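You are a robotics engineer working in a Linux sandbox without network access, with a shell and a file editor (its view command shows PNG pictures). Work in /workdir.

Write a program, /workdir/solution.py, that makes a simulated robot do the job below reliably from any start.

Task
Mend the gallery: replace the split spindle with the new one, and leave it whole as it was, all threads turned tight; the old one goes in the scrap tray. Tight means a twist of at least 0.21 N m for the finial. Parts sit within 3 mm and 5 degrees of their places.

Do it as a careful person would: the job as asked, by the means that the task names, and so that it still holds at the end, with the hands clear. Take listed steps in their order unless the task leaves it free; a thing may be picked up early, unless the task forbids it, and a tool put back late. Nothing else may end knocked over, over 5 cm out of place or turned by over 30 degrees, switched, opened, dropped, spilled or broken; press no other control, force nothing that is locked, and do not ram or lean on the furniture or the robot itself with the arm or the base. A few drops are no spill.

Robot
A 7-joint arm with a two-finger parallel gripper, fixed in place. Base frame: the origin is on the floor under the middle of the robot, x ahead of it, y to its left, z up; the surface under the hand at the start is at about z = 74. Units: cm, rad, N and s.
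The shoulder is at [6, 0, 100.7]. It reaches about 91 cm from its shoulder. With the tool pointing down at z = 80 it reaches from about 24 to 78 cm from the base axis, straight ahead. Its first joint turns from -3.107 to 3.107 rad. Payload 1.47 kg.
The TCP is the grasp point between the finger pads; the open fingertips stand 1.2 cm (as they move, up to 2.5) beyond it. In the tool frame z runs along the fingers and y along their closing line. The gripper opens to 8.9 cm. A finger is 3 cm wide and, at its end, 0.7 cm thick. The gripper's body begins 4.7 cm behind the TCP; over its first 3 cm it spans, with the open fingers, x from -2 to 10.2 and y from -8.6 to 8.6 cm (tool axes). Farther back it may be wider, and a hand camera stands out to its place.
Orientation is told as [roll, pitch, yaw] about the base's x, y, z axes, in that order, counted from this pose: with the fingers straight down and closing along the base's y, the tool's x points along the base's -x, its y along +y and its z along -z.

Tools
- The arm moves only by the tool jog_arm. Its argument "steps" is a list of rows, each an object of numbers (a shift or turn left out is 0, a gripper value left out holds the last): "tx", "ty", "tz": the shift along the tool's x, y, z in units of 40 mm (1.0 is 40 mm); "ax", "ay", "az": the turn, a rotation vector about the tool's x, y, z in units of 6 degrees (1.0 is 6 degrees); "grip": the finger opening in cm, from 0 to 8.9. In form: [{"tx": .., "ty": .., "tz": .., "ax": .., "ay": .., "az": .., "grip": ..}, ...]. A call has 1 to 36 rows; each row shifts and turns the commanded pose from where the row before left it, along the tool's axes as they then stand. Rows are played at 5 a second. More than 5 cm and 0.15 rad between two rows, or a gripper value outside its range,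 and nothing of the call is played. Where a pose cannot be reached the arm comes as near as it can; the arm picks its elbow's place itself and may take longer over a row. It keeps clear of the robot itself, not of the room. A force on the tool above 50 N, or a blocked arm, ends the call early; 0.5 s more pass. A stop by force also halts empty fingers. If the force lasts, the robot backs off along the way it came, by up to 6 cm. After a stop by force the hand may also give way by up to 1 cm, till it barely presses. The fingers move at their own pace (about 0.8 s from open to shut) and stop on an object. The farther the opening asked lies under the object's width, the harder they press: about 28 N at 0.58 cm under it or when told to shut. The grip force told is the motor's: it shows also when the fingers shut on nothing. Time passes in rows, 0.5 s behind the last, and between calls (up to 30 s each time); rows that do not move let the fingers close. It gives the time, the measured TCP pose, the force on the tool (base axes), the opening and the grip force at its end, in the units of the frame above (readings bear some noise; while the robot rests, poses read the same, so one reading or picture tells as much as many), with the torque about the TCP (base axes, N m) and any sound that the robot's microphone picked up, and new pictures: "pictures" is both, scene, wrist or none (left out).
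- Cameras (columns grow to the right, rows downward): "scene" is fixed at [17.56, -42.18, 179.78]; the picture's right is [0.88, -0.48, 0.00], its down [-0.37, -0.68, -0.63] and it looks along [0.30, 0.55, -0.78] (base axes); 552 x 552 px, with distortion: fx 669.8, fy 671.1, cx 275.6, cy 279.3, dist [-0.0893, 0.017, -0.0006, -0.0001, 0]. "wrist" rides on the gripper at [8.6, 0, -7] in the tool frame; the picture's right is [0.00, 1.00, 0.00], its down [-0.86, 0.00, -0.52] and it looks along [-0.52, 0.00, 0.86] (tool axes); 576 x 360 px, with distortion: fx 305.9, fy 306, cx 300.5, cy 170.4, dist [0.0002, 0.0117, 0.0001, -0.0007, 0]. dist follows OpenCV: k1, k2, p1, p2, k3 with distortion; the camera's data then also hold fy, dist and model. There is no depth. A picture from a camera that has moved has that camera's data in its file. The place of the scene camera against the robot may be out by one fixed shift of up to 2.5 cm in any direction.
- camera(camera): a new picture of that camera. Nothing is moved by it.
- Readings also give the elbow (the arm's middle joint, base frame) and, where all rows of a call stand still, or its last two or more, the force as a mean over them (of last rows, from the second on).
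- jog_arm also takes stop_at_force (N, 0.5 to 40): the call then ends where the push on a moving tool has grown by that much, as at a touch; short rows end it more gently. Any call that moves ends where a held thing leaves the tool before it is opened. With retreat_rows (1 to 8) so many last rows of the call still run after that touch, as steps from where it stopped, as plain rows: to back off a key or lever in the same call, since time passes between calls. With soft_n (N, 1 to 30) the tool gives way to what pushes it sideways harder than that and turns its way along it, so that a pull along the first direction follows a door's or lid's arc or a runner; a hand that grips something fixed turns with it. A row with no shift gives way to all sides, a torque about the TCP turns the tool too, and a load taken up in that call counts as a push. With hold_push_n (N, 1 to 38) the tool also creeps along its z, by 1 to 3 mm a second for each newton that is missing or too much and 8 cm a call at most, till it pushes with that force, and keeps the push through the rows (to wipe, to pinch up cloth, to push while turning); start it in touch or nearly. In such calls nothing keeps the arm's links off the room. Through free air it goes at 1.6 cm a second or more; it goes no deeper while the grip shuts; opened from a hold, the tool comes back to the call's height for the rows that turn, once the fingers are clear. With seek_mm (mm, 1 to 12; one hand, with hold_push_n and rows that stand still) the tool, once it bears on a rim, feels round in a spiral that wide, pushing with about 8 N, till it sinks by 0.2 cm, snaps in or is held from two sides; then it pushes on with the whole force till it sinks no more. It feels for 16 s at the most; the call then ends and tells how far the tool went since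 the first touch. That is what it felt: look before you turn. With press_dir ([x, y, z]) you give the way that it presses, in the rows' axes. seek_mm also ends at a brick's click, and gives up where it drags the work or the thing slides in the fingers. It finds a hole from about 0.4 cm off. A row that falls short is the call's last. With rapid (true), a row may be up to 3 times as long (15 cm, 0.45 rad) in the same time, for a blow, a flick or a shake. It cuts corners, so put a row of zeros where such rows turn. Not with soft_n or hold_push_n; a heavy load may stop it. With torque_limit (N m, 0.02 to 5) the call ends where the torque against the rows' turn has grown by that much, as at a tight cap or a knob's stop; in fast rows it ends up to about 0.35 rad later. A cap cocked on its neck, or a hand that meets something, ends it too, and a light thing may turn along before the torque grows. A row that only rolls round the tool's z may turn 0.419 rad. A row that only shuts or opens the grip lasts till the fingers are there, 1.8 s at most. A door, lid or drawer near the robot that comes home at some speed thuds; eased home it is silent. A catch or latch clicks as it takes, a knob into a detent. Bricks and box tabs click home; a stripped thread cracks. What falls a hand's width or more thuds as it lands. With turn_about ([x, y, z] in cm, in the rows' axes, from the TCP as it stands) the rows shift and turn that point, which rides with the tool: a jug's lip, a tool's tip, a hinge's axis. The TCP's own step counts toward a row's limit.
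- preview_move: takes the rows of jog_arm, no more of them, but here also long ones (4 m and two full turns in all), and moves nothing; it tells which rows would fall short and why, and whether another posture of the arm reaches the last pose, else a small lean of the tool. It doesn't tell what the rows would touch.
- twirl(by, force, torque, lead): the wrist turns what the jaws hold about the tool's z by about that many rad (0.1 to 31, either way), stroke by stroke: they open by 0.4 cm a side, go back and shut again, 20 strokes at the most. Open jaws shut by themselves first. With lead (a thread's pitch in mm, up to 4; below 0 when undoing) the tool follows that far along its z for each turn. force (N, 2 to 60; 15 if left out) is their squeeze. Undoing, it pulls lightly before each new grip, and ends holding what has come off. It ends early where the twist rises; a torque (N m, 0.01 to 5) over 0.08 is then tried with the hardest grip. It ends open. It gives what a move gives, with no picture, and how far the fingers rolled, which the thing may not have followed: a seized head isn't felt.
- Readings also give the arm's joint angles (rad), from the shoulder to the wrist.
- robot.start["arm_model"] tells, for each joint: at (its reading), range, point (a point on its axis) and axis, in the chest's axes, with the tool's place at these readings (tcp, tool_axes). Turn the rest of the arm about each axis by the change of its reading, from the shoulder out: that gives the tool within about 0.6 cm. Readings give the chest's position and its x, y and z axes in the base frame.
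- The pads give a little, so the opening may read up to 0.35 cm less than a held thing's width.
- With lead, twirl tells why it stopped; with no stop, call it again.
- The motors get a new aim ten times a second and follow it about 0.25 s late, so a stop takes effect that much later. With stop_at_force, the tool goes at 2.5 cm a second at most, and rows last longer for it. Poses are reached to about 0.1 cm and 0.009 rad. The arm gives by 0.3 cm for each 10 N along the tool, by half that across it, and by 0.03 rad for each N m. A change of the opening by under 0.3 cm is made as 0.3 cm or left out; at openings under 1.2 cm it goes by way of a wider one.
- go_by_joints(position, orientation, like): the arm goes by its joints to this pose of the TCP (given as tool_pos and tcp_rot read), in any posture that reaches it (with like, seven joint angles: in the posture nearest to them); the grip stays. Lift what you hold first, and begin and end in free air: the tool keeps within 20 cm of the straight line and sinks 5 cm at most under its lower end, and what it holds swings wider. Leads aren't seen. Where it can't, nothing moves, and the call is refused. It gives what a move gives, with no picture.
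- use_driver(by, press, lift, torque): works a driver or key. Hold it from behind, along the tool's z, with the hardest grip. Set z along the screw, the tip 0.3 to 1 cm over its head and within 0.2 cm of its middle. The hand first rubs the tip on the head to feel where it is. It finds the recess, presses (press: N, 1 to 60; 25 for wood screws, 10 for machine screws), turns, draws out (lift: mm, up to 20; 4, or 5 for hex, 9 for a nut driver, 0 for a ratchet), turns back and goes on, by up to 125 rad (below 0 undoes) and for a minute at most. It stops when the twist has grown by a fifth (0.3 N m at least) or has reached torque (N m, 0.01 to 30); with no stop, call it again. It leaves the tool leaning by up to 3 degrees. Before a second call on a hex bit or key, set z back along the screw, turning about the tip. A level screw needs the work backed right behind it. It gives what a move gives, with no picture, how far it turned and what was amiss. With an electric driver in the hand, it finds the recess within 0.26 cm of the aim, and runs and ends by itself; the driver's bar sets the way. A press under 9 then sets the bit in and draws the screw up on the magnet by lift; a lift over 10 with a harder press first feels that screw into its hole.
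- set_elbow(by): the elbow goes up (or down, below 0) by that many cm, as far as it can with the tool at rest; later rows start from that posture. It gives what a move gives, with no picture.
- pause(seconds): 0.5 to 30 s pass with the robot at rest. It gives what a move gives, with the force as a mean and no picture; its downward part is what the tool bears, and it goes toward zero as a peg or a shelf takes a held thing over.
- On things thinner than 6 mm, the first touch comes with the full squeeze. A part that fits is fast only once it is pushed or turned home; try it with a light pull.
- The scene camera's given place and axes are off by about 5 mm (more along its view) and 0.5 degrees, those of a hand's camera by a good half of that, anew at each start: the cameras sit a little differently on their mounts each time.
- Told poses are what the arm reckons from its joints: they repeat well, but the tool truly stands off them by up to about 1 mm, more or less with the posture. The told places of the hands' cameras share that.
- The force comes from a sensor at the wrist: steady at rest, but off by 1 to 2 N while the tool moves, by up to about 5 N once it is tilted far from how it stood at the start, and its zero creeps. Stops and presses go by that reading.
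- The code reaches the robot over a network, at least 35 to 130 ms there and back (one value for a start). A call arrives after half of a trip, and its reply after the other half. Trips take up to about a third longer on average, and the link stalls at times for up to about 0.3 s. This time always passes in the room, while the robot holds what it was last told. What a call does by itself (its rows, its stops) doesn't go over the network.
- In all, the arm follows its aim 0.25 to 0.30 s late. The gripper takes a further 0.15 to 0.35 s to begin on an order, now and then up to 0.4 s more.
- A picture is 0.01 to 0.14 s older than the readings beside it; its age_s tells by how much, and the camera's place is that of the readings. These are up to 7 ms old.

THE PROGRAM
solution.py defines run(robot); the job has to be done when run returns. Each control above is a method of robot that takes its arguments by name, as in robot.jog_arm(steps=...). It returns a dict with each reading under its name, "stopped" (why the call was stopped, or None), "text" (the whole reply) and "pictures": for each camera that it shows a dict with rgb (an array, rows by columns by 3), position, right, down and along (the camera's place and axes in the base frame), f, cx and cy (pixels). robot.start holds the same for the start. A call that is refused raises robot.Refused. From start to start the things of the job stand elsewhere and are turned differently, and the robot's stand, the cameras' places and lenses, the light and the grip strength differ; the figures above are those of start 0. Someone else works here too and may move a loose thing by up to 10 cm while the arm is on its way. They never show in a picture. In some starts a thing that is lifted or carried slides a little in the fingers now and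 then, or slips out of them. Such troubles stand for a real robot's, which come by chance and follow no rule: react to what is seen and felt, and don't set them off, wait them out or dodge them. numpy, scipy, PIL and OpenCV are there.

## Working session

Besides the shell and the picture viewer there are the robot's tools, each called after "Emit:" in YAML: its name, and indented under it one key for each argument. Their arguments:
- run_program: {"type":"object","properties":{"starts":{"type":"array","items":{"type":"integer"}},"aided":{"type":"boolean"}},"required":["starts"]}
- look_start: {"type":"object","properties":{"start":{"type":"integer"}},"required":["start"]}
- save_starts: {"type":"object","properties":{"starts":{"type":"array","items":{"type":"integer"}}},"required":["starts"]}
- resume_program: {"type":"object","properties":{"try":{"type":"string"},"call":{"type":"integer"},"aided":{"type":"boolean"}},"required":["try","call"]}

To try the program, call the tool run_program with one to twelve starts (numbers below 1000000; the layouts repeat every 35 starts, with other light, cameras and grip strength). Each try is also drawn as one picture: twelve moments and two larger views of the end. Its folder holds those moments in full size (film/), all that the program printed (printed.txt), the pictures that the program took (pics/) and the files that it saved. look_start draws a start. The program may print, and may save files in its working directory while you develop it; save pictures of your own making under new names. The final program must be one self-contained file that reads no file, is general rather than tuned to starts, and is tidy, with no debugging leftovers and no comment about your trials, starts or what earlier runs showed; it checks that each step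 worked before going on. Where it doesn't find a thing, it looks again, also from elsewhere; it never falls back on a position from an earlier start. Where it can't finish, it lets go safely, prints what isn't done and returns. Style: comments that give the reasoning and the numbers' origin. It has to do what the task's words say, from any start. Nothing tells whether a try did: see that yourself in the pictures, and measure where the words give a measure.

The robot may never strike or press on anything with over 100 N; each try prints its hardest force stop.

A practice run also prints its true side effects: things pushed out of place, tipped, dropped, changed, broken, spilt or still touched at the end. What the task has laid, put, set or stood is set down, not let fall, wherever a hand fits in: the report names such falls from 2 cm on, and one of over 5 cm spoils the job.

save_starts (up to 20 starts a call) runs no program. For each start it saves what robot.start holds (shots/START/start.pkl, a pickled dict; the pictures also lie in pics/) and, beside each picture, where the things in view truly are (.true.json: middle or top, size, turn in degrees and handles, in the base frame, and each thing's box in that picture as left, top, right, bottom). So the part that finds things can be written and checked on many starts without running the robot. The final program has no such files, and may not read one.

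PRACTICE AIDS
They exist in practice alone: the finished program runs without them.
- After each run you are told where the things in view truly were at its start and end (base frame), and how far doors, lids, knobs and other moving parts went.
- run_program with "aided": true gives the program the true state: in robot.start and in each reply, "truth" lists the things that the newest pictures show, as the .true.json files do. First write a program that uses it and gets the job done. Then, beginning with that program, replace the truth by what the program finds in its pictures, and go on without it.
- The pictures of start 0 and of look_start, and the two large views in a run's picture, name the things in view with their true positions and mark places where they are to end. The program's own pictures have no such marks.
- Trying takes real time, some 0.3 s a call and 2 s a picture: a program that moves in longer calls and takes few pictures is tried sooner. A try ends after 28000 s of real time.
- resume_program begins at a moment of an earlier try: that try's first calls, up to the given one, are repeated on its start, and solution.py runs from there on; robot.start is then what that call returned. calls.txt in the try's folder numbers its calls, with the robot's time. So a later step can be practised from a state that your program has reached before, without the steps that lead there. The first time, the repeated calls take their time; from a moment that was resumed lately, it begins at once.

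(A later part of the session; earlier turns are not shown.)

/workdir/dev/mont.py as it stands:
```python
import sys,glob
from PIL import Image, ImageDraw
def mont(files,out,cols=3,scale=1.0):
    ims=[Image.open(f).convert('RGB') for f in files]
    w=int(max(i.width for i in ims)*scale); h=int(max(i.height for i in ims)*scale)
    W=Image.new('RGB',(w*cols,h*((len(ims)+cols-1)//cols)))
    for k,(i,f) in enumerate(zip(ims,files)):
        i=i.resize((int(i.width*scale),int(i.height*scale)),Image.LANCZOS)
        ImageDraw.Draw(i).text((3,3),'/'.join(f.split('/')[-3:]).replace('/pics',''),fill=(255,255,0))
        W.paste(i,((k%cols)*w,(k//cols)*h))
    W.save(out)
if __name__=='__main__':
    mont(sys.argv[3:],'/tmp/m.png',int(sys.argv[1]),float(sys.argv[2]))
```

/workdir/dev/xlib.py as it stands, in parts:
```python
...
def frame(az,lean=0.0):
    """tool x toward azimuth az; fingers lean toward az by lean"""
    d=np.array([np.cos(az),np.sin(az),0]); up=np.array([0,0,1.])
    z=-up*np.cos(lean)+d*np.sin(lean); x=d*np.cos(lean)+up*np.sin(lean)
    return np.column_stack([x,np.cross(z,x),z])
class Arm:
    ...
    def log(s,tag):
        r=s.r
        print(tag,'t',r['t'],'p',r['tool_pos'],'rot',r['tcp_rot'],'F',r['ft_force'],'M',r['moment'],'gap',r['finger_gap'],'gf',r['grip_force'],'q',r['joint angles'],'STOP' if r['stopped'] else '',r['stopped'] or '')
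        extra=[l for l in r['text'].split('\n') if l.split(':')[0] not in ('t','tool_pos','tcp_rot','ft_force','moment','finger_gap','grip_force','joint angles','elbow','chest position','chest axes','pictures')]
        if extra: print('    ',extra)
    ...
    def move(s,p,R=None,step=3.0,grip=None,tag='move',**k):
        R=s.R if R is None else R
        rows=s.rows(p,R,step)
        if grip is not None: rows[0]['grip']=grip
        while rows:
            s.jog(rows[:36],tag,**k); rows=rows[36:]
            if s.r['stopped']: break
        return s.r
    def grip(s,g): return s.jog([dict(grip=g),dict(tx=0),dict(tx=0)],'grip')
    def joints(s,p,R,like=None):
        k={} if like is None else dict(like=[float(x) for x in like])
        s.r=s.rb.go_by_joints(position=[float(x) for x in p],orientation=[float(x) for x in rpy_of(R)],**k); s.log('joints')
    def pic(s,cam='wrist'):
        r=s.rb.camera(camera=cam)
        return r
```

View /tmp/m.png

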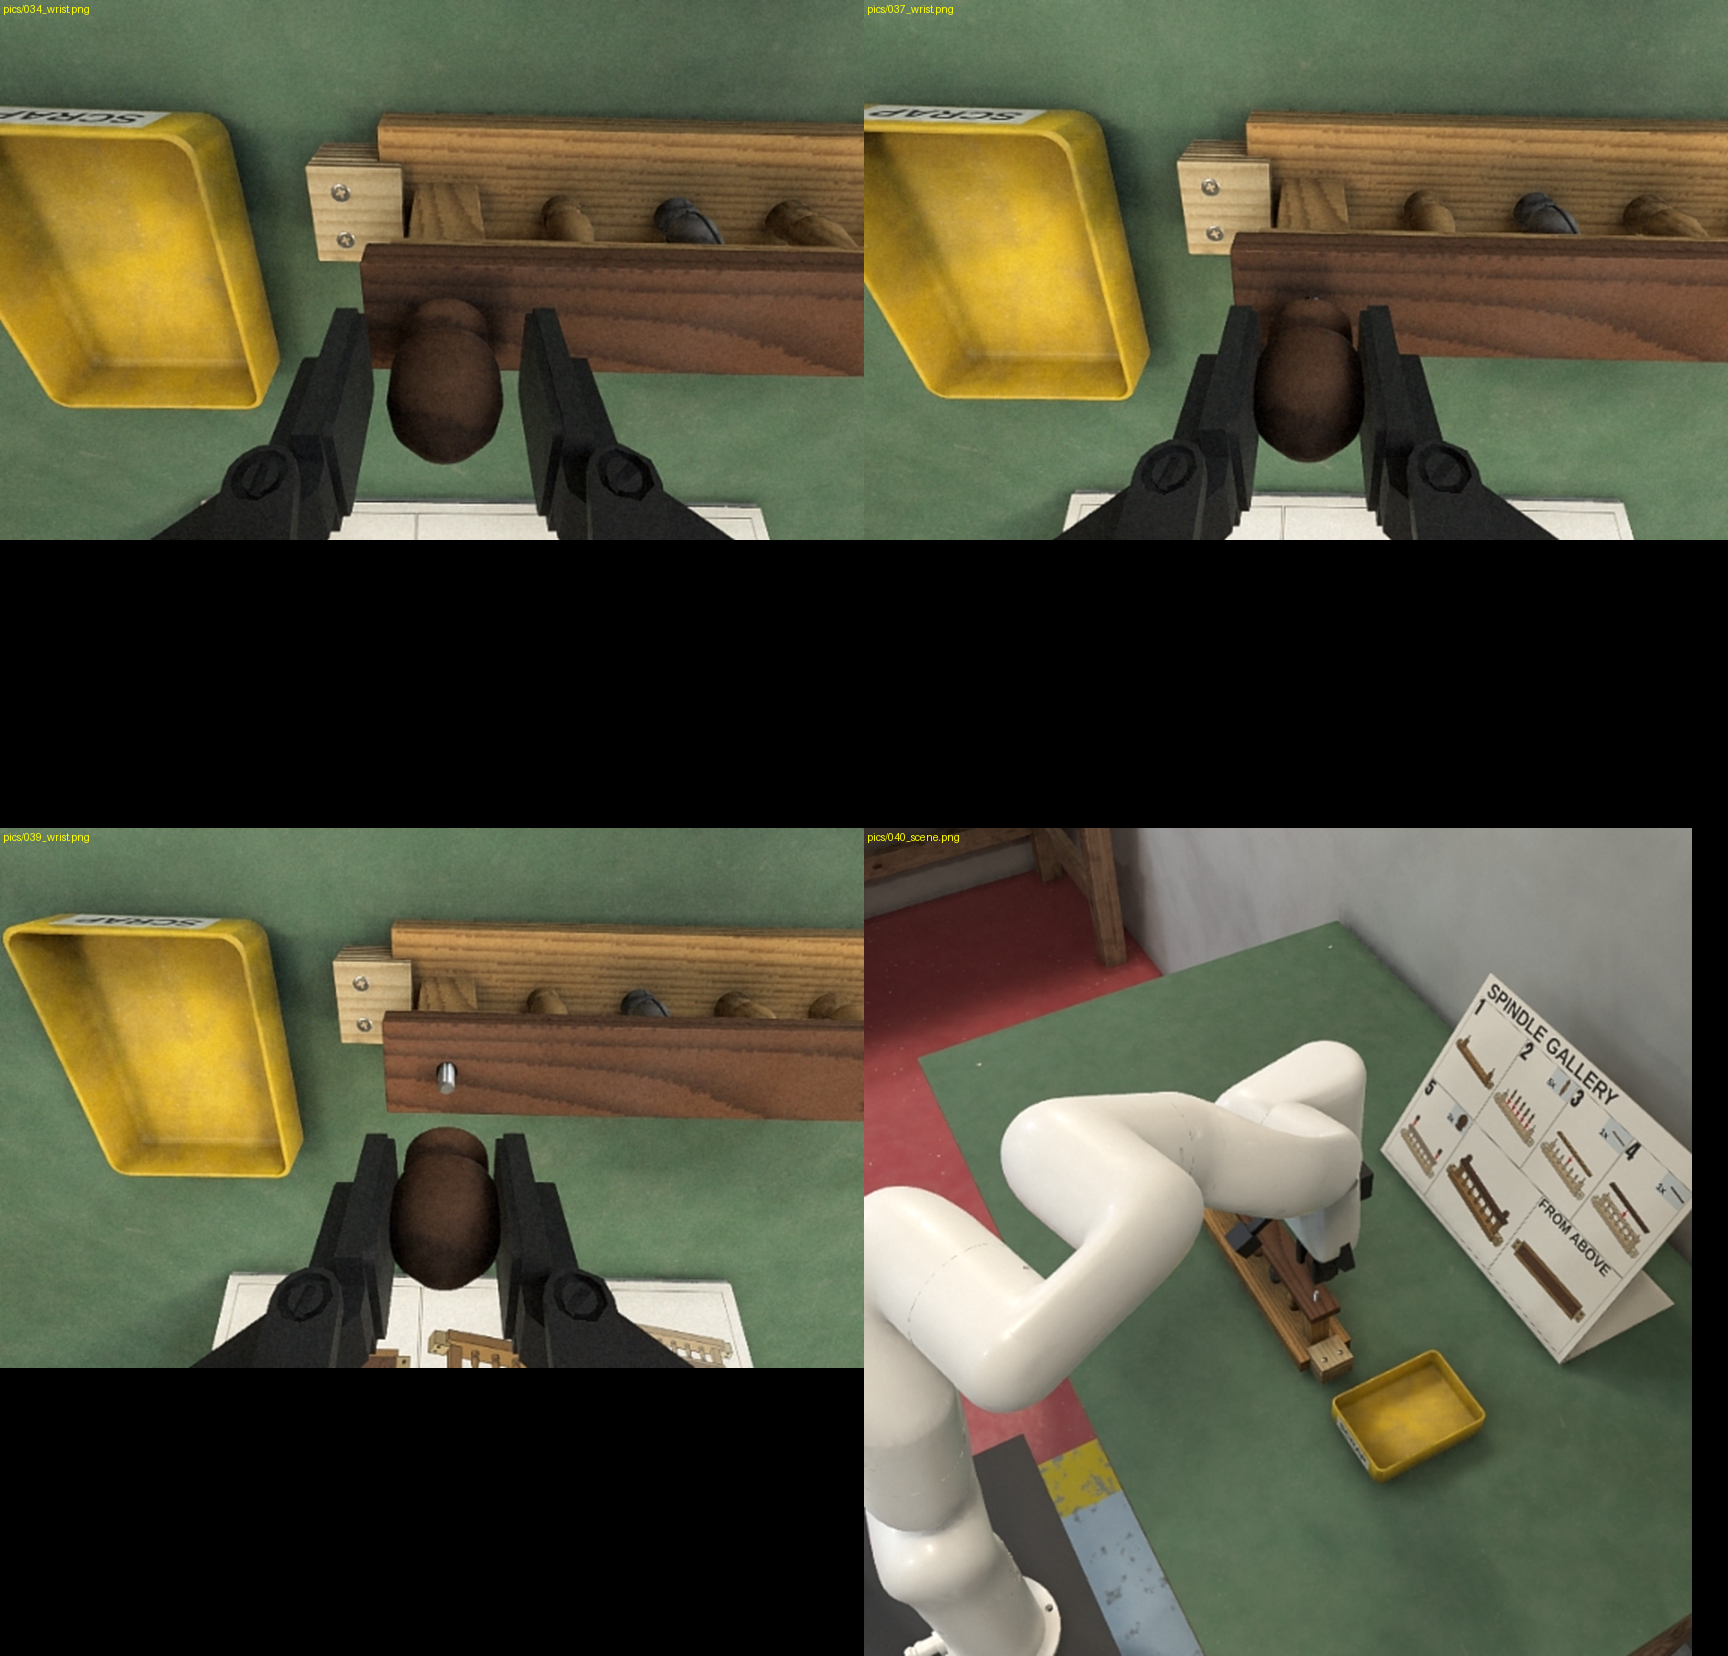

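```bash
cd /workdir/dev && cat > e3.py <<'E'
def T(r,name): return [(t['centre'],t['yaw'],t['tilt']) for t in r['truth'] if t['name']==name and 'centre' in t]
def run(robot):
    a=Arm(robot)
    a.move([42,4,92],frame(np.pi*0.6)); a.move([42,4,92],frame(0)); 
    a.move([42,4,78.5],frame(0))
    a.move([42,4,76],frame(0),step=0.3,stop_at_force=2); r=a.pic(); print(T(r,'finial'))
    a.grip(4.5); a.move([42,4,92],frame(0));  r=a.pic(); print(T(r,'finial'))
    a.move([45,16,92],frame(0,1.0)); a.pic()
    a.move([45,16,86],frame(0,1.3)); a.pic()
    a.move([45,16,95],frame(0,0.5))
    a.move([53,46,94],frame(0.7)); 
    a.move([53,46,86.8],frame(0.7),step=1,stop_at_force=5)
    for i in range(4):
        a.r=robot.twirl(by=-31,force=30,lead=-1.0); a.log('twirl'); r=a.pic()
        print(T(r,'finial'))
        if a.r['grip_force']>3: break
    a.move(a.p+[0,0,5],step=0.5)
    a.joints([35,4,93],frame(0),like=[0,0,0,2,0,1,0])
    a.move([35,4,78.5],frame(0))
    a.move([35,4,76],frame(0),step=0.3,stop_at_force=2); r=a.pic(); print(T(r,'finial'))
    a.grip(4.5); a.move([35,4,92],frame(0));  r=a.pic(); print(T(r,'finial'))
    a.move([53,31,92],frame(np.pi/2),grip=6); a.pic()
    a.move([53,31,84.7],frame(np.pi/2),step=1,stop_at_force=5); a.pic()
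    a.grip(0); a.pic()
    for i in range(5): a.move(a.p+[0,0,0.6],step=0.3)
    r=a.pic(); print(T(r,'capping'),T(r,'top rail'))
    a.move([53,31,90],frame(np.pi/2))
    a.move([32,31,90],frame(np.pi/2)); a.move([32,31,78],frame(np.pi/2))
    a.move([32,31,75],frame(np.pi/2),step=0.3,stop_at_force=3); r=a.pic(); print(T(r,'capping'))
    a.grip(6); a.move([32,31,92],frame(np.pi/2)); r=a.pic(); print(T(r,'capping'))
    a.move([50,31,100],frame(0,0.54),grip=8.9); a.pic()
    a.move([50,20,90],frame(0,0.54)); a.pic()
    a.move([53,31,92],frame(np.pi/2),grip=5); a.pic()
    a.move([53,31,83.5],frame(np.pi/2),step=1,stop_at_force=5); a.pic()
    a.grip(0); a.pic()
    for i in range(8): a.move(a.p+[0,0,0.5],step=0.25)
    r=a.pic(); print(T(r,'top rail'),T(r,'spindle'))
    a.move([53,31,90],frame(np.pi/2))
    a.move([41,31,90],frame(np.pi/2)); a.move([41,31,78],frame(np.pi/2))
    a.move([41,31,75],frame(np.pi/2),step=0.3,stop_at_force=3); r=a.pic(); print(T(r,'top rail'))
    a.grip(5); a.move([41,31,92],frame(np.pi/2)); r=a.pic(); print(T(r,'top rail'))
    a.move([45,31,100],frame(0,0.54),grip=8.9); a.pic()
    a.move([32,31,95],frame(0,0.54)); a.pic()
    a.move([46,31,88],frame(0,1.2)); a.pic()
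    a.move([48,21,86],frame(0,1.2)); a.pic(); a.pic('scene')
E
cat xlib.py e3.py > ../solution.py; sed -i "s/'chest axes','pictures')/'chest axes','pictures','mean force') and not l.startswith('joints allow')/; s/,'q',r\['joint angles'\]//" xlib.py;  cat xlib.py e3.py > ../solution.py
```

```text
(no output)
```

Emit:
resume_program:
  try: "runs/005_start0"
  call: 30
  aided: true

```text
start 0: the program ran to its end; ended at 503 s after 85 calls; force stops 0; side effects: none; picture: runs/006_start0/film.png
truly, at the start (base frame, cm): spindle middle [53.0, 41.0, 78.5], turned -90.0 degrees; spindle middle [53.0, 36.0, 78.5], turned -90.0 degrees; spindle middle [53.0, 31.0, 78.5], turned -90.0 degrees; spindle middle [60.9, 51.5, 78.7], turned -111.0 degrees; spindle middle [53.0, 21.0, 78.5], turned -90.0 degrees; top rail middle [53.0, 31.0, 82.0], turned -90.0 degrees; capping middle [53.0, 31.0, 83.2], turned -90.0 degrees; finial middle [53.0, 46.0, 85.7], turned -90.0 degrees; finial middle [53.0, 16.0, 85.7], turned -90.0 degrees; split spindle middle [53.0, 26.0, 78.5], turned -90.0 degrees; scrap tray top [57.0, 1.0, 74.4], turned -90.0 degrees
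truly, at the end (base frame, cm): spindle middle [53.0, 41.0, 78.5], turned -90.0 degrees; spindle middle [53.0, 36.0, 78.5], turned -90.0 degrees; spindle middle [53.0, 31.0, 78.5], turned -90.0 degrees; spindle middle [60.9, 51.5, 78.7], turned -111.0 degrees; spindle middle [53.0, 21.0, 78.5], turned -90.0 degrees; top rail middle [41.1, 31.0, 74.6], turned -90.0 degrees; capping middle [32.0, 30.9, 74.6], turned -90.0 degrees; finial middle [35.0, 4.0, 75.9], turned 51.0 degrees; finial middle [41.8, 4.0, 75.9], turned -93.0 degrees; split spindle middle [53.0, 26.0, 78.5], turned -90.0 degrees; scrap tray top [57.0, 1.0, 74.4], turned -90.0 degrees; scrap tray middle [57.0, 1.0, 75.7], turned -90.0 degrees; spindle block middle [60.9, 51.5, 75.2], turned -106.0 degrees; leaflet middle [87.8, 19.3, 87.3], turned -90.0 degrees
, -0.01, 0.01] gap 3.0 gf 28.0  
move t 479.5 p [52.94, 30.98, 84.99] rot [0.002, -0.002, -1.571] F [0.4, 0.2, -1.0] M [-0.04, 0.04, 0.0] gap 3.0 gf 27.7  
move t 480.5 p [52.92, 31.01, 85.5] rot [0.002, -0.002, -1.571] F [0.3, 0.0, -0.9] M [0.0, 0.05, 0.0] gap 3.0 gf 28.2  
move t 481.5 p [52.97, 30.95, 86.03] rot [0.002, -0.002, -1.571] F [0.3, 0.4, -0.9] M [-0.07, 0.04, 0.0] gap 3.0 gf 28.2  
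move t 482.6 p [52.99, 30.98, 86.52] rot [0.002, -0.002, -1.571] F [0.4, 0.1, -0.9] M [-0.02, 0.05, 0.0] gap 3.0 gf 27.5  
move t 483.6 p [52.96, 30.94, 87.02] rot [0.002, -0.002, -1.571] F [0.2, 0.2, -1.0] M [-0.03, 0.01, 0.01] gap 3.0 gf 28.0  
move t 484.6 p [53.01, 31.0, 87.53] rot [0.002, -0.002, -1.571] F [0.2, 0.2, -1.0] M [-0.04, 0.02, 0.01] gap 3.0 gf 28.4  
[([53.0, 31.0, 86.0], -90.0, 0)] [([53.0, 31.0, 78.5], -90.0, 0), ([60.9, 51.5, 78.7], -111.0, 0), ([53.0, 21.0, 78.5], -90.0, 0)]
move t 485.6 p [52.98, 30.93, 90.04] rot [-0.005, 0.002, -1.571] F [-0.1, 0.2, -0.7] M [-0.02, -0.03, 0.01] gap 3.0 gf 27.3  
move t 487.0 p [41.0, 30.99, 89.88] rot [0.0, 0.003, -1.571] F [-0.1, -0.1, -0.9] M [0.03, -0.02, 0.01] gap 3.0 gf 27.7  
move t 488.6 p [41.0, 30.96, 77.97] rot [0.002, -0.003, -1.571] F [0.0, 0.2, -0.7] M [-0.03, -0.01, 0.01] gap 3.0 gf 27.5  
move t 490.6 p [41.08, 30.96, 76.47] rot [0.0, -0.002, -1.571] F [0.4, 0.6, 0.7] M [-0.03, 0.07, 0.0] gap 3.0 gf 28.2 STOP stopped in row 7: the force on the tool changed by as much as was asked; the commanded pose now lies on the row's line, as far along as the tool got
     ["stopped in row 7: the force on the tool changed by as much as was asked; the commanded pose now lies on the row's line, as far along as the tool got"]
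[([41.1, 31.0, 75.0], -90.0, 0)]
grip t 492.5 p [41.01, 31.01, 76.45] rot [0.0, -0.002, -1.571] F [0.3, 0.2, -0.1] M [-0.03, 0.02, 0.01] gap 5.04 gf 0.0  
move t 494.3 p [41.06, 30.91, 92.06] rot [-0.002, 0.007, -1.569] F [0.0, 0.1, 0.3] M [-0.01, -0.01, -0.01] gap 5.04 gf 0.1  
[([41.1, 31.0, 74.6], -90.0, 0)]
move t 497.9 p [44.98, 31.02, 99.96] rot [0.0, 0.541, 3.14] F [-0.1, -0.2, -0.1] M [0.03, -0.04, 0.03] gap 8.88 gf 0.1  
move t 499.6 p [31.97, 30.98, 95.04] rot [0.0, 0.543, -3.14] F [0.2, 0.0, -0.1] M [0.01, 0.01, 0.0] gap 8.88 gf 0.0  
move t 501.5 p [46.04, 31.05, 87.89] rot [0.002, 1.195, 3.138] F [0.0, -0.5, 0.5] M [0.05, 0.04, 0.09] gap 8.88 gf 0.0  
move t 503.0 p [47.99, 20.95, 86.02] rot [0.012, 1.196, -3.128] F [-0.2, -0.2, -0.1] M [0.03, -0.05, 0.04] gap 8.88 gf 0.1
```

```bash
cd /workdir/runs/006_start0 && grep -v '^ *\["stopped' printed.txt | cut -c1-170 | head -64; ls pics/*.png | wc -l; python3 /workdir/dev/mont.py 4 0.85 $(ls pics/*wrist.png)
```

```text
move t 221.8 p [42.0, 3.9, 92.04] rot [0.002, 0.002, -1.251] F [0.2, 0.3, -0.5] M [-0.04, 0.04, 0.0] gap 2.76 gf 27.9  
move t 225.7 p [42.02, 4.02, 92.05] rot [0.0, 0.002, 3.14] F [-0.2, 0.4, -0.4] M [-0.06, -0.03, 0.0] gap 2.76 gf 28.3  
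move t 227.3 p [41.96, 4.01, 78.48] rot [-0.002, -0.005, 3.142] F [0.1, 0.0, -0.5] M [0.02, 0.01, 0.0] gap 2.76 gf 27.5  
move t 229.2 p [41.95, 4.04, 77.24] rot [-0.002, -0.005, 3.142] F [0.0, 0.1, -0.3] M [-0.01, 0.0, 0.0] gap 2.76 gf 27.8 STOP stopped in row 7: the force on the tool chang
[([41.8, 4.0, 76.0], -93.0, 1)]
grip t 230.8 p [41.95, 4.04, 77.24] rot [0.0, -0.005, -3.142] F [0.0, 0.2, -0.1] M [-0.03, 0.0, 0.0] gap 4.49 gf 0.1  
move t 232.6 p [42.04, 4.03, 92.06] rot [0.002, 0.005, -3.14] F [-0.1, 0.0, -0.2] M [-0.01, -0.02, -0.02] gap 4.49 gf 0.0  
[([41.8, 4.0, 75.9], -93.0, 0)]
move t 236.4 p [45.0, 15.98, 91.9] rot [-0.002, 0.996, 3.14] F [-0.1, -0.2, 0.2] M [0.04, 0.0, 0.04] gap 4.49 gf 0.1  
move t 237.7 p [44.99, 16.03, 86.09] rot [-0.001, 1.3, 3.141] F [-0.2, -1.0, 0.6] M [0.07, 0.05, 0.13] gap 4.49 gf 0.0  
move t 240.0 p [44.98, 16.03, 94.93] rot [0.002, 0.503, 3.136] F [0.1, -0.1, -0.2] M [0.03, -0.01, 0.01] gap 4.49 gf 0.1  
move t 242.9 p [52.88, 46.0, 93.93] rot [-0.002, -0.005, -2.436] F [0.0, 0.3, -0.5] M [-0.04, 0.0, -0.01] gap 4.49 gf 0.0  
move t 246.4 p [53.01, 46.01, 86.89] rot [-0.006, 0.005, -2.445] F [0.0, -0.1, 0.0] M [0.01, 0.0, 0.0] gap 4.49 gf 0.0  
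twirl t 315.4 p [53.01, 46.01, 87.38] rot [0.002, 0.007, 0.525] F [0.2, -0.1, -0.3] M [0.03, 0.03, -0.01] gap 3.96 gf 0.1  
     ['fingers rolled: -15.533', 'strokes: 6']
[([53.0, 46.0, 86.0], 80.0, 0), ([41.8, 4.0, 75.9], -93.0, 0)]
twirl t 378.1 p [53.04, 46.04, 87.71] rot [-0.011, 0.01, 0.709] F [0.4, 0.4, -0.4] M [-0.07, 0.05, 0.0] gap 4.04 gf 0.2  
     ['fingers rolled: -12.741', 'strokes: 5']
[([53.0, 46.0, 86.2], 92.0, 0), ([41.8, 4.0, 75.9], -93.0, 0)]
twirl t 424.6 p [52.98, 46.05, 88.42] rot [-0.016, 0.007, 0.709] F [0.4, 0.3, -0.2] M [-0.05, 0.01, 0.01] gap 2.68 gf 27.2 STOP it has come off its thread and is still he
     ['fingers rolled: -9.425', 'strokes: 4', 'stopped: it has come off its thread and is still held']
[([53.0, 46.0, 86.8], -88.0, 0), ([41.8, 4.0, 75.9], -93.0, 0)]
move t 427.3 p [53.07, 46.13, 93.54] rot [-0.016, 0.007, 0.709] F [0.3, 0.3, -0.4] M [-0.04, 0.04, 0.01] gap 2.68 gf 27.9  
joints t 431.1 p [35.03, 3.97, 92.98] rot [0.003, -0.005, -3.14] F [0.0, 0.6, -0.3] M [-0.07, 0.0, 0.01] gap 2.68 gf 27.8  
move t 432.7 p [35.0, 4.03, 78.5] rot [-0.002, 0.0, -3.14] F [0.0, 0.3, -0.3] M [-0.06, 0.0, 0.0] gap 2.68 gf 27.8  
move t 434.4 p [35.09, 4.05, 77.44] rot [-0.002, 0.0, -3.14] F [0.0, 0.3, 0.7] M [-0.09, -0.02, 0.01] gap 2.68 gf 27.6 STOP stopped in row 6: the force on the tool change
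[([35.0, 4.0, 76.0], 51.0, 0), ([41.8, 4.0, 75.9], -93.0, 0)]
grip t 436.1 p [35.1, 4.05, 77.44] rot [-0.002, 0.0, -3.14] F [0.1, 0.5, 0.1] M [-0.08, 0.0, 0.01] gap 4.44 gf 0.0  
move t 437.7 p [34.87, 4.08, 92.07] rot [0.0, 0.009, 3.138] F [0.0, 0.4, 0.3] M [-0.05, -0.02, 0.01] gap 4.44 gf 0.0  
[([35.0, 4.0, 75.9], 51.0, 0), ([41.8, 4.0, 75.9], -93.0, 0)]
move t 441.2 p [53.03, 30.88, 91.83] rot [-0.008, -0.002, -1.574] F [0.2, 0.6, 0.1] M [-0.07, 0.01, 0.01] gap 5.96 gf 0.0  
move t 444.8 p [53.03, 31.04, 84.74] rot [0.007, 0.004, -1.567] F [0.2, 0.4, 0.1] M [-0.06, 0.02, 0.01] gap 5.96 gf 0.1  
grip t 446.6 p [53.05, 31.05, 84.74] rot [0.005, 0.004, -1.569] F [0.4, 0.6, 0.0] M [-0.08, 0.03, 0.01] gap 4.0 gf 27.9  
move t 447.7 p [53.02, 31.02, 85.26] rot [0.005, 0.004, -1.569] F [0.0, 0.3, -1.1] M [-0.04, 0.0, 0.01] gap 4.0 gf 27.3  
move t 448.7 p [53.02, 31.03, 85.94] rot [0.007, 0.003, -1.569] F [0.2, 0.2, -1.2] M [-0.05, 0.02, 0.01] gap 4.0 gf 28.0  
move t 449.7 p [52.99, 31.02, 86.49] rot [0.007, 0.004, -1.567] F [0.4, 0.2, -1.2] M [-0.04, 0.05, 0.0] gap 4.0 gf 28.0  
move t 450.8 p [53.02, 31.04, 87.09] rot [0.007, 0.004, -1.569] F [-0.1, 0.0, -1.4] M [-0.01, -0.01, 0.01] gap 4.0 gf 27.7  
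move t 451.8 p [53.04, 31.08, 87.7] rot [0.005, 0.003, -1.569] F [0.0, 0.2, -1.0] M [-0.02, 0.0, 0.01] gap 4.0 gf 27.7  
[([53.0, 31.0, 86.1], -90.0, 0)] []
move t 452.6 p [52.97, 30.94, 89.98] rot [0.002, -0.005, -1.569] F [0.1, -0.2, -1.0] M [0.01, -0.01, 0.0] gap 4.0 gf 27.8  
move t 454.7 p [31.96, 30.99, 90.12] rot [-0.004, 0.003, -1.574] F [0.0, 0.2, -0.7] M [-0.04, -0.01, 0.02] gap 4.0 gf 27.4  
move t 456.3 p [32.0, 31.1, 77.96] rot [0.002, -0.004, -1.566] F [0.1, 0.4, -0.6] M [-0.06, 0.01, 0.02] gap 4.0 gf 27.6  
move t 458.3 p [32.05, 31.03, 76.48] rot [0.004, 0.004, -1.574] F [-0.5, -0.5, 1.5] M [-0.03, 0.06, 0.02] gap 4.0 gf 27.9 STOP stopped in row 7: the force on the tool cha
[([32.0, 31.0, 75.0], -90.0, 0)]
grip t 460.0 p [32.06, 31.02, 76.48] rot [0.004, 0.004, -1.574] F [0.2, 0.1, -0.1] M [-0.01, 0.02, 0.01] gap 6.04 gf 0.0  
move t 461.8 p [32.07, 31.06, 92.09] rot [-0.004, 0.004, -1.572] F [0.4, 0.5, 0.0] M [-0.07, 0.04, 0.01] gap 6.04 gf 0.1  
[([32.0, 30.9, 74.6], -90.0, 0)]
move t 465.3 p [50.03, 31.03, 99.93] rot [0.002, 0.539, 3.141] F [0.1, -0.3, 0.3] M [0.04, 0.01, 0.03] gap 8.88 gf 0.0  
move t 467.0 p [49.96, 20.07, 90.07] rot [0.002, 0.541, -3.138] F [0.1, -0.2, 0.5] M [0.03, 0.04, 0.03] gap 8.88 gf 0.1  
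move t 470.4 p [52.99, 31.02, 91.94] rot [0.002, -0.004, -1.569] F [0.1, 0.0, 0.2] M [0.0, 0.0, 0.01] gap 4.99 gf 0.1  
move t 474.5 p [52.96, 30.94, 83.52] rot [0.0, -0.002, -1.571] F [0.2, 0.2, 0.2] M [-0.02, 0.01, 0.0] gap 4.99 gf 0.0  
grip t 476.4 p [52.95, 30.93, 83.5] rot [0.002, -0.002, -1.571] F [0.1, 0.3, 0.2] M [-0.02, 0.01, 0.02] gap 3.0 gf 28.0  
move t 477.5 p [52.98, 31.0, 83.95] rot [0.002, -0.002, -1.571] F [0.4, -0.1, -0.8] M [0.02, 0.05, 0.01] gap 3.0 gf 27.8  
move t 478.5 p [52.98, 31.01, 84.53] rot [0.002, -0.002, -1.571] F [0.0, 0.2, -1.0] M [-0.02, -0.01, 0.01] gap 3.0 gf 28.0  
move t 479.5 p [52.94, 30.98, 84.99] rot [0.002, -0.002, -1.571] F [0.4, 0.2, -1.0] M [-0.04, 0.04, 0.0] gap 3.0 gf 27.7  
move t 480.5 p [52.92, 31.01, 85.5] rot [0.002, -0.002, -1.571] F [0.3, 0.0, -0.9] M [0.0, 0.05, 0.0] gap 3.0 gf 28.2  
move t 481.5 p [52.97, 30.95, 86.03] rot [0.002, -0.002, -1.571] F [0.3, 0.4, -0.9] M [-0.07, 0.04, 0.0] gap 3.0 gf 28.2  
move t 482.6 p [52.99, 30.98, 86.52] rot [0.002, -0.002, -1.571] F [0.4, 0.1, -0.9] M [-0.02, 0.05, 0.0] gap 3.0 gf 27.5  
move t 483.6 p [52.96, 30.94, 87.02] rot [0.002, -0.002, -1.571] F [0.2, 0.2, -1.0] M [-0.03, 0.01, 0.01] gap 3.0 gf 28.0  
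move t 484.6 p [53.01, 31.0, 87.53] rot [0.002, -0.002, -1.571] F [0.2, 0.2, -1.0] M [-0.04, 0.02, 0.01] gap 3.0 gf 28.4  
[([53.0, 31.0, 86.0], -90.0, 0)] [([53.0, 31.0, 78.5], -90.0, 0), ([60.9, 51.5, 78.7], -111.0, 0), ([53.0, 21.0, 78.5], -90.0, 0)]
move t 485.6 p [52.98, 30.93, 90.04] rot [-0.005, 0.002, -1.571] F [-0.1, 0.2, -0.7] M [-0.02, -0.03, 0.01] gap 3.0 gf 27.3  
move t 487.0 p [41.0, 30.99, 89.88] rot [0.0, 0.003, -1.571] F [-0.1, -0.1, -0.9] M [0.03, -0.02, 0.01] gap 3.0 gf 27.7  
move t 488.6 p [41.0, 30.96, 77.97] rot [0.002, -0.003, -1.571] F [0.0, 0.2, -0.7] M [-0.03, -0.01, 0.01] gap 3.0 gf 27.5  
28
```

View /tmp/m.png

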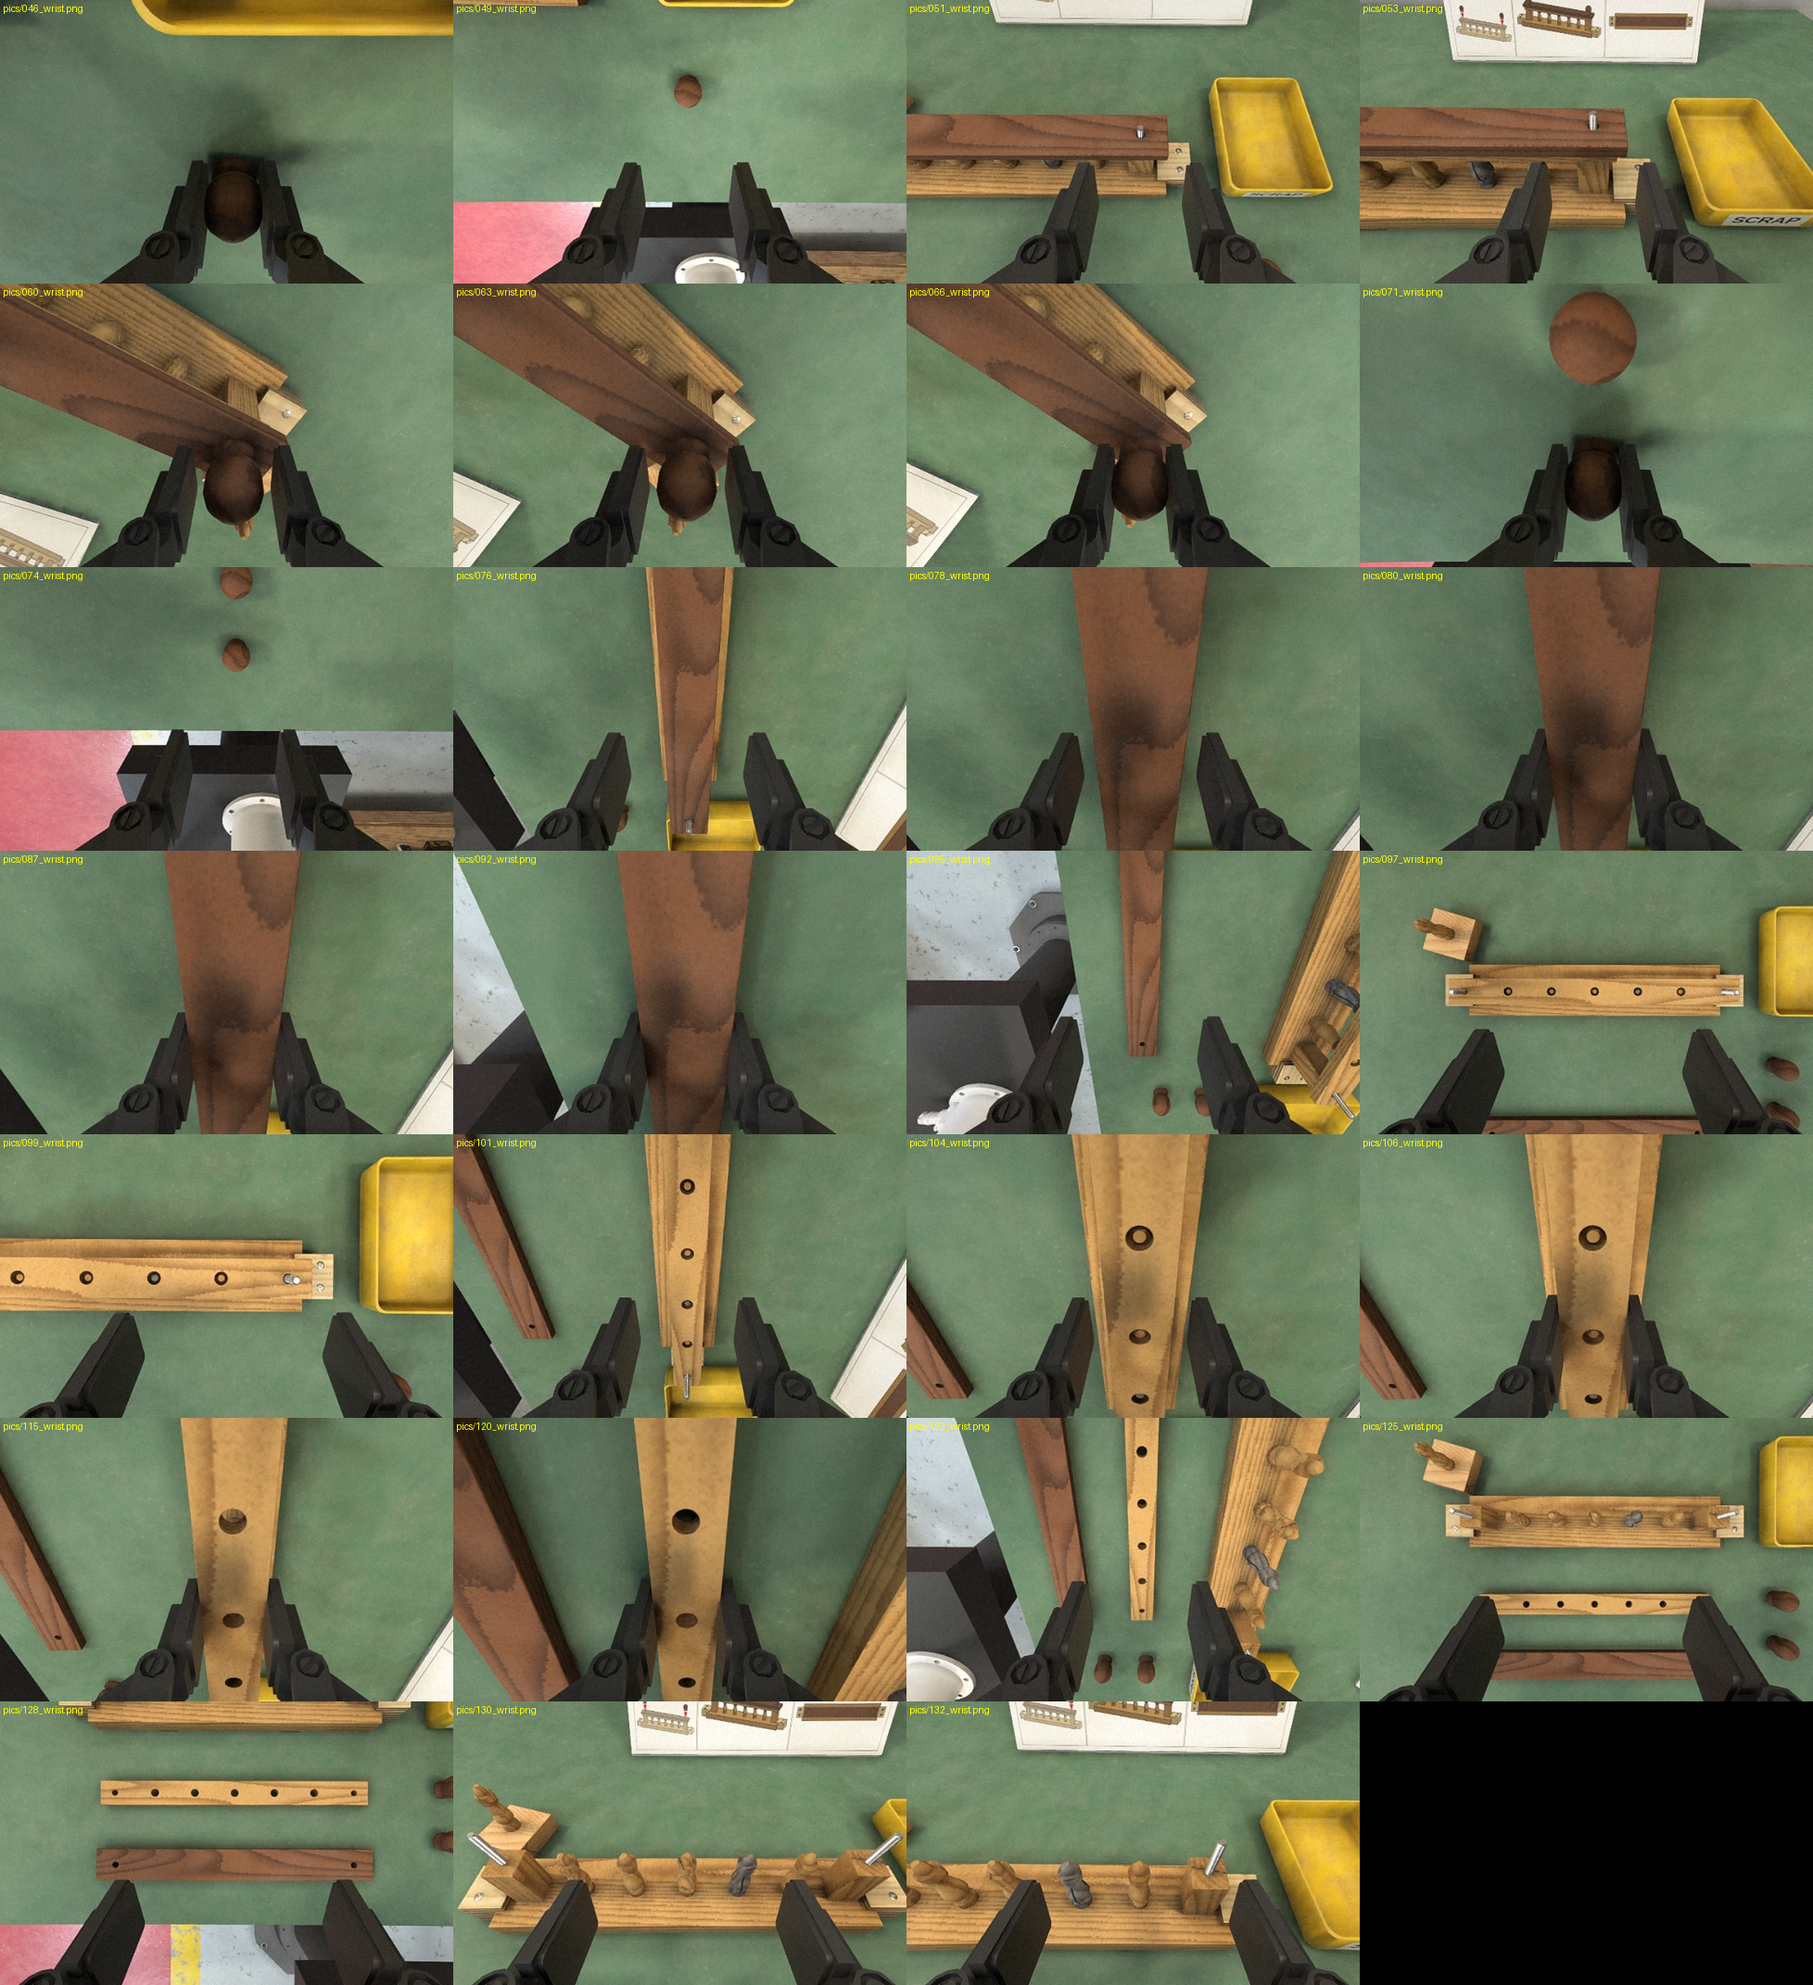

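```bash
cd /workdir/dev && tail -4 ../runs/006_start0/calls.txt; cat > e4.py <<'E'
def T(r,name): return [(t['centre'],t['yaw'],t['tilt']) for t in r['truth'] if t['name']==name and 'centre' in t]
def run(robot):
    a=Arm(robot)
    a.move([50,26,92],frame(0,0.3))
    a.move([53,26,88],frame(0),grip=3.5); a.pic()
    a.move([53,26,81.5],frame(0),step=1,stop_at_force=5); a.pic()
    a.grip(0); a.pic()
    for i in range(6): a.move(a.p+[0,0,0.4],step=0.2)
    r=a.pic(); print(T(r,'split spindle'))
    a.move([53,26,90],frame(0)); a.pic(); a.pic('scene')
    a.move([57,1,90],frame(0)); a.pic()
    a.move([57,1,80],frame(0),step=0.5,stop_at_force=2); r=a.pic();  print(T(r,'split spindle'))
    a.grip(3.5); a.move([57,1,92],frame(0)); r=a.pic();  print(T(r,'split spindle')); 
    a.move([52,1,84],frame(0,0.54),grip=8.9); a.pic()
    a.move([52,1,92],frame(0,0.54));
    a.move([48,26,92],frame(0,0.54));
    a.move([48,26,85],frame(0,0.54)); a.pic()
    a.move([48,26,92],frame(0,0.54));
    a.move([55,46,92],frame(0.75,0.8)); a.pic()
    a.move([57,48,88],frame(0.75,1.2)); a.pic()
    a.move([57,48,90],frame(0.75,0.5),grip=3.5); a.pic()
    R=frame(0.75,0.5)
    p=np.array([60.9,51.5,81.3])
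    a.move(p-R[:,2]*6,R); a.pic()
    a.move(p,R,step=1,stop_at_force=5); a.pic()
    a.grip(0); a.pic()
    for i in range(6): a.move(a.p+[0,0,0.4],step=0.2)
    r=a.pic(); print(T(r,'spindle'),T(r,'spindle block'))
    a.move(a.p+[0,0,7]); a.pic()
    R=frame(0,0.5)
    a.move([53,26,90],R); a.pic()
    a.move([53,26,84],R); r=a.pic(); print(T(r,'spindle'))
    a.move([53,26,80.8],R,step=0.3,stop_at_force=5); r=a.pic(); print(T(r,'spindle'))
E
cat xlib.py e4.py > ../solution.py
```

```text
112 501.6 s camera
113 503.0 s jog_arm
114 503.1 s camera
115 503.1 s camera
```

Emit:
resume_program:
  try: "runs/006_start0"
  call: 113
  aided: true

```text
start 0: the program ran to its end; ended at 570 s after 58 calls; force stops 0; side effects: gallery spindle4 is still touched; picture: runs/007_start0/film.png
truly, at the start (base frame, cm): spindle middle [53.0, 41.0, 78.5], turned -90.0 degrees; spindle middle [53.0, 36.0, 78.5], turned -90.0 degrees; spindle middle [53.0, 31.0, 78.5], turned -90.0 degrees; spindle middle [60.9, 51.5, 78.7], turned -111.0 degrees; spindle middle [53.0, 21.0, 78.5], turned -90.0 degrees; top rail middle [53.0, 31.0, 82.0], turned -90.0 degrees; capping middle [53.0, 31.0, 83.2], turned -90.0 degrees; finial middle [53.0, 46.0, 85.7], turned -90.0 degrees; finial middle [53.0, 16.0, 85.7], turned -90.0 degrees; split spindle middle [53.0, 26.0, 78.5], turned -90.0 degrees; scrap tray top [57.0, 1.0, 74.4], turned -90.0 degrees
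truly, at the end (base frame, cm): spindle middle [53.0, 41.0, 78.5], turned -90.0 degrees; spindle middle [53.0, 36.0, 78.5], turned -90.0 degrees; spindle middle [53.0, 31.0, 78.5], turned -90.0 degrees; spindle middle [53.0, 26.0, 78.5], turned -153.0 degrees; spindle middle [53.0, 21.0, 78.5], turned -90.0 degrees; top rail middle [41.1, 31.0, 74.6], turned -90.0 degrees; capping middle [32.0, 30.9, 74.6], turned -90.0 degrees; finial middle [35.0, 4.0, 75.9], turned 51.0 degrees; finial middle [41.8, 4.0, 75.9], turned -93.0 degrees; split spindle middle [56.7, 1.0, 78.3], turned -90.0 degrees; scrap tray top [57.0, 1.0, 74.4], turned -90.0 degrees; scrap tray middle [57.0, 1.0, 75.7], turned -90.0 degrees; spindle block middle [60.8, 51.4, 75.2], turned -106.0 degrees; leaflet middle [87.8, 19.3, 87.3], turned -90.0 degrees
0, 0.505, -2.396] F [-0.2, 0.3, -0.2] M [0.0, -0.08, 0.0] gap 3.48 gf 0.1  
move t 549.1 p [58.81, 49.54, 86.52] rot [0.0, 0.499, -2.386] F [-0.2, 0.1, 0.4] M [-0.03, -0.04, 0.0] gap 3.48 gf 0.0  
move t 552.2 p [60.84, 51.53, 81.3] rot [0.0, 0.499, -2.395] F [-0.2, 0.2, 0.3] M [-0.02, -0.05, 0.01] gap 3.48 gf 0.0  
grip t 554.1 p [60.85, 51.5, 81.25] rot [0.0, 0.497, -2.394] F [-0.3, -0.1, 0.1] M [0.01, -0.07, 0.0] gap 1.68 gf 27.4  
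move t 555.4 p [60.87, 51.5, 81.7] rot [0.0, 0.499, -2.394] F [-0.3, 0.1, 0.0] M [0.0, -0.07, -0.01] gap 1.68 gf 27.7  
move t 556.6 p [60.88, 51.47, 82.15] rot [0.0, 0.499, -2.394] F [-0.1, 0.2, -0.2] M [-0.02, -0.05, 0.0] gap 1.68 gf 28.4  
move t 557.8 p [60.86, 51.46, 82.55] rot [0.0, 0.498, -2.395] F [-0.2, 0.1, -0.1] M [0.0, -0.06, -0.01] gap 1.68 gf 28.0  
move t 559.0 p [60.8, 51.46, 82.93] rot [0.0, 0.499, -2.395] F [-0.4, 0.6, -0.2] M [-0.06, -0.1, -0.03] gap 1.68 gf 28.1  
move t 560.2 p [60.85, 51.42, 83.33] rot [0.0, 0.497, -2.395] F [-0.1, 0.1, -0.2] M [0.02, -0.06, 0.01] gap 1.68 gf 28.1  
move t 561.4 p [60.79, 51.43, 83.73] rot [0.0, 0.497, -2.395] F [-0.2, -0.2, -0.2] M [0.06, -0.06, 0.04] gap 1.68 gf 27.9  
[([53.0, 41.0, 78.5], -90.0, 0), ([53.0, 36.0, 78.5], -90.0, 0), ([53.0, 31.0, 78.5], -90.0, 0), ([60.9, 51.4, 81.2], -110.0, 0), ([53.0, 21.0, 78.5], -90.0, 0)] [([60.8, 51.4, 75.2], -106.0, 0)]
move t 562.7 p [60.76, 51.36, 90.75] rot [0.0, 0.497, -2.393] F [-0.3, 0.3, -0.3] M [-0.02, -0.09, -0.02] gap 1.68 gf 27.7  
move t 565.2 p [52.95, 26.05, 89.96] rot [0.0, 0.499, -3.142] F [0.0, -0.1, 0.1] M [0.03, -0.01, 0.03] gap 1.68 gf 28.3  
move t 566.2 p [53.06, 26.0, 83.98] rot [0.002, 0.499, -3.14] F [0.2, -0.1, -0.2] M [0.04, -0.01, 0.01] gap 1.68 gf 27.6  
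[([53.0, 41.0, 78.5], -90.0, 0), ([53.0, 36.0, 78.5], -90.0, 0), ([53.0, 31.0, 78.5], -90.0, 0), ([53.1, 25.9, 81.4], -153.0, 0), ([53.0, 21.0, 78.5], -90.0, 0)]
move t 569.4 p [53.0, 26.02, 81.07] rot [-0.007, 0.501, 3.14] F [-0.5, 0.0, 0.7] M [-0.01, -0.02, 0.01] gap 1.68 gf 27.7 STOP stopped in row 11: the force on the tool changed by as much as was asked; the commanded pose now lies on the row's line, as far along as the tool got
     ["stopped in row 11: the force on the tool changed by as much as was asked; the commanded pose now lies on the row's line, as far along as the tool got"]
[([53.0, 41.0, 78.5], -90.0, 0), ([53.0, 36.0, 78.5], -90.0, 0), ([53.0, 31.0, 78.5], -90.0, 0), ([53.0, 26.0, 78.5], -153.0, 1), ([53.0, 21.0, 78.5], -90.0, 0)]
```

```bash
cd /workdir/runs/007_start0 && grep -v '^ *\["stopped' printed.txt | cut -c1-170 | head -20; python3 /workdir/dev/mont.py 4 0.85 $(ls pics/*wrist.png)
```

```text
move t 505.3 p [49.98, 26.03, 92.01] rot [-0.005, 0.305, -3.138] F [0.4, 0.0, -0.2] M [0.01, 0.02, 0.02] gap 8.88 gf 0.0  
move t 507.1 p [52.99, 25.96, 88.06] rot [0.004, 0.002, 3.136] F [-0.1, 0.3, -0.1] M [-0.05, -0.02, 0.0] gap 3.52 gf 0.1  
move t 510.4 p [52.96, 25.97, 81.47] rot [0.003, 0.002, -3.138] F [-0.1, 0.6, 0.1] M [-0.1, -0.04, 0.0] gap 3.52 gf 0.0  
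grip t 512.3 p [52.95, 25.99, 81.46] rot [0.003, 0.002, -3.138] F [-0.2, 0.8, 0.1] M [-0.09, -0.05, 0.0] gap 1.56 gf 27.8  
move t 513.5 p [52.95, 26.0, 81.88] rot [0.003, 0.002, -3.138] F [0.1, 0.6, -0.2] M [-0.09, 0.0, 0.0] gap 1.56 gf 28.3  
move t 514.8 p [52.93, 25.98, 82.28] rot [0.003, 0.002, -3.14] F [0.0, 0.5, -0.3] M [-0.03, -0.01, 0.01] gap 1.56 gf 27.7  
move t 516.0 p [53.03, 26.03, 82.73] rot [0.003, 0.0, -3.138] F [-1.5, 0.4, 0.2] M [-0.05, 0.05, 0.01] gap 1.56 gf 28.2  
move t 517.2 p [53.01, 25.96, 83.06] rot [0.003, 0.003, -3.138] F [-0.1, 0.3, -0.4] M [-0.03, -0.02, 0.01] gap 1.56 gf 28.2  
move t 518.4 p [53.0, 26.0, 83.49] rot [0.003, 0.002, -3.138] F [0.0, 0.4, -0.3] M [-0.06, -0.02, 0.01] gap 1.56 gf 28.3  
move t 519.6 p [52.98, 26.0, 83.84] rot [0.003, 0.002, -3.138] F [0.0, 0.7, -0.2] M [-0.1, -0.02, 0.01] gap 1.56 gf 28.1  
[([53.0, 25.9, 80.9], -90.0, 0)]
move t 520.9 p [53.01, 25.99, 90.03] rot [-0.002, 0.0, -3.14] F [0.0, 0.3, -0.4] M [-0.04, -0.02, 0.0] gap 1.56 gf 27.9  
move t 523.4 p [56.93, 0.95, 89.9] rot [-0.003, -0.002, -3.14] F [-0.3, 0.6, -0.1] M [-0.08, -0.07, 0.01] gap 1.56 gf 28.0  
move t 528.0 p [56.94, 0.99, 81.24] rot [-0.003, -0.002, -3.14] F [-0.1, 0.7, 0.5] M [-0.07, -0.04, 0.01] gap 1.56 gf 27.4 STOP stopped in row 20: the force on the tool c
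[([56.9, 0.9, 78.3], -90.0, 2)]
grip t 529.9 p [56.94, 0.99, 81.24] rot [-0.003, -0.002, -3.14] F [-0.2, 0.6, 0.1] M [-0.09, -0.05, 0.01] gap 3.52 gf 0.1  
move t 531.3 p [57.03, 1.02, 92.06] rot [0.002, 0.007, 3.135] F [0.0, 0.7, 0.0] M [-0.06, -0.04, 0.03] gap 3.52 gf 0.0  
[([56.6, 0.9, 78.3], -90.0, 2)]
move t 533.6 p [51.84, 0.98, 83.99] rot [0.004, 0.538, -3.136] F [0.3, 0.2, 0.2] M [0.0, 0.03, 0.0] gap 8.83 gf 0.0  
move t 535.1 p [52.06, 0.98, 92.01] rot [-0.002, 0.539, -3.14] F [-0.2, -0.2, 0.1] M [0.04, -0.04, 0.03] gap 8.83 gf 0.1  
```

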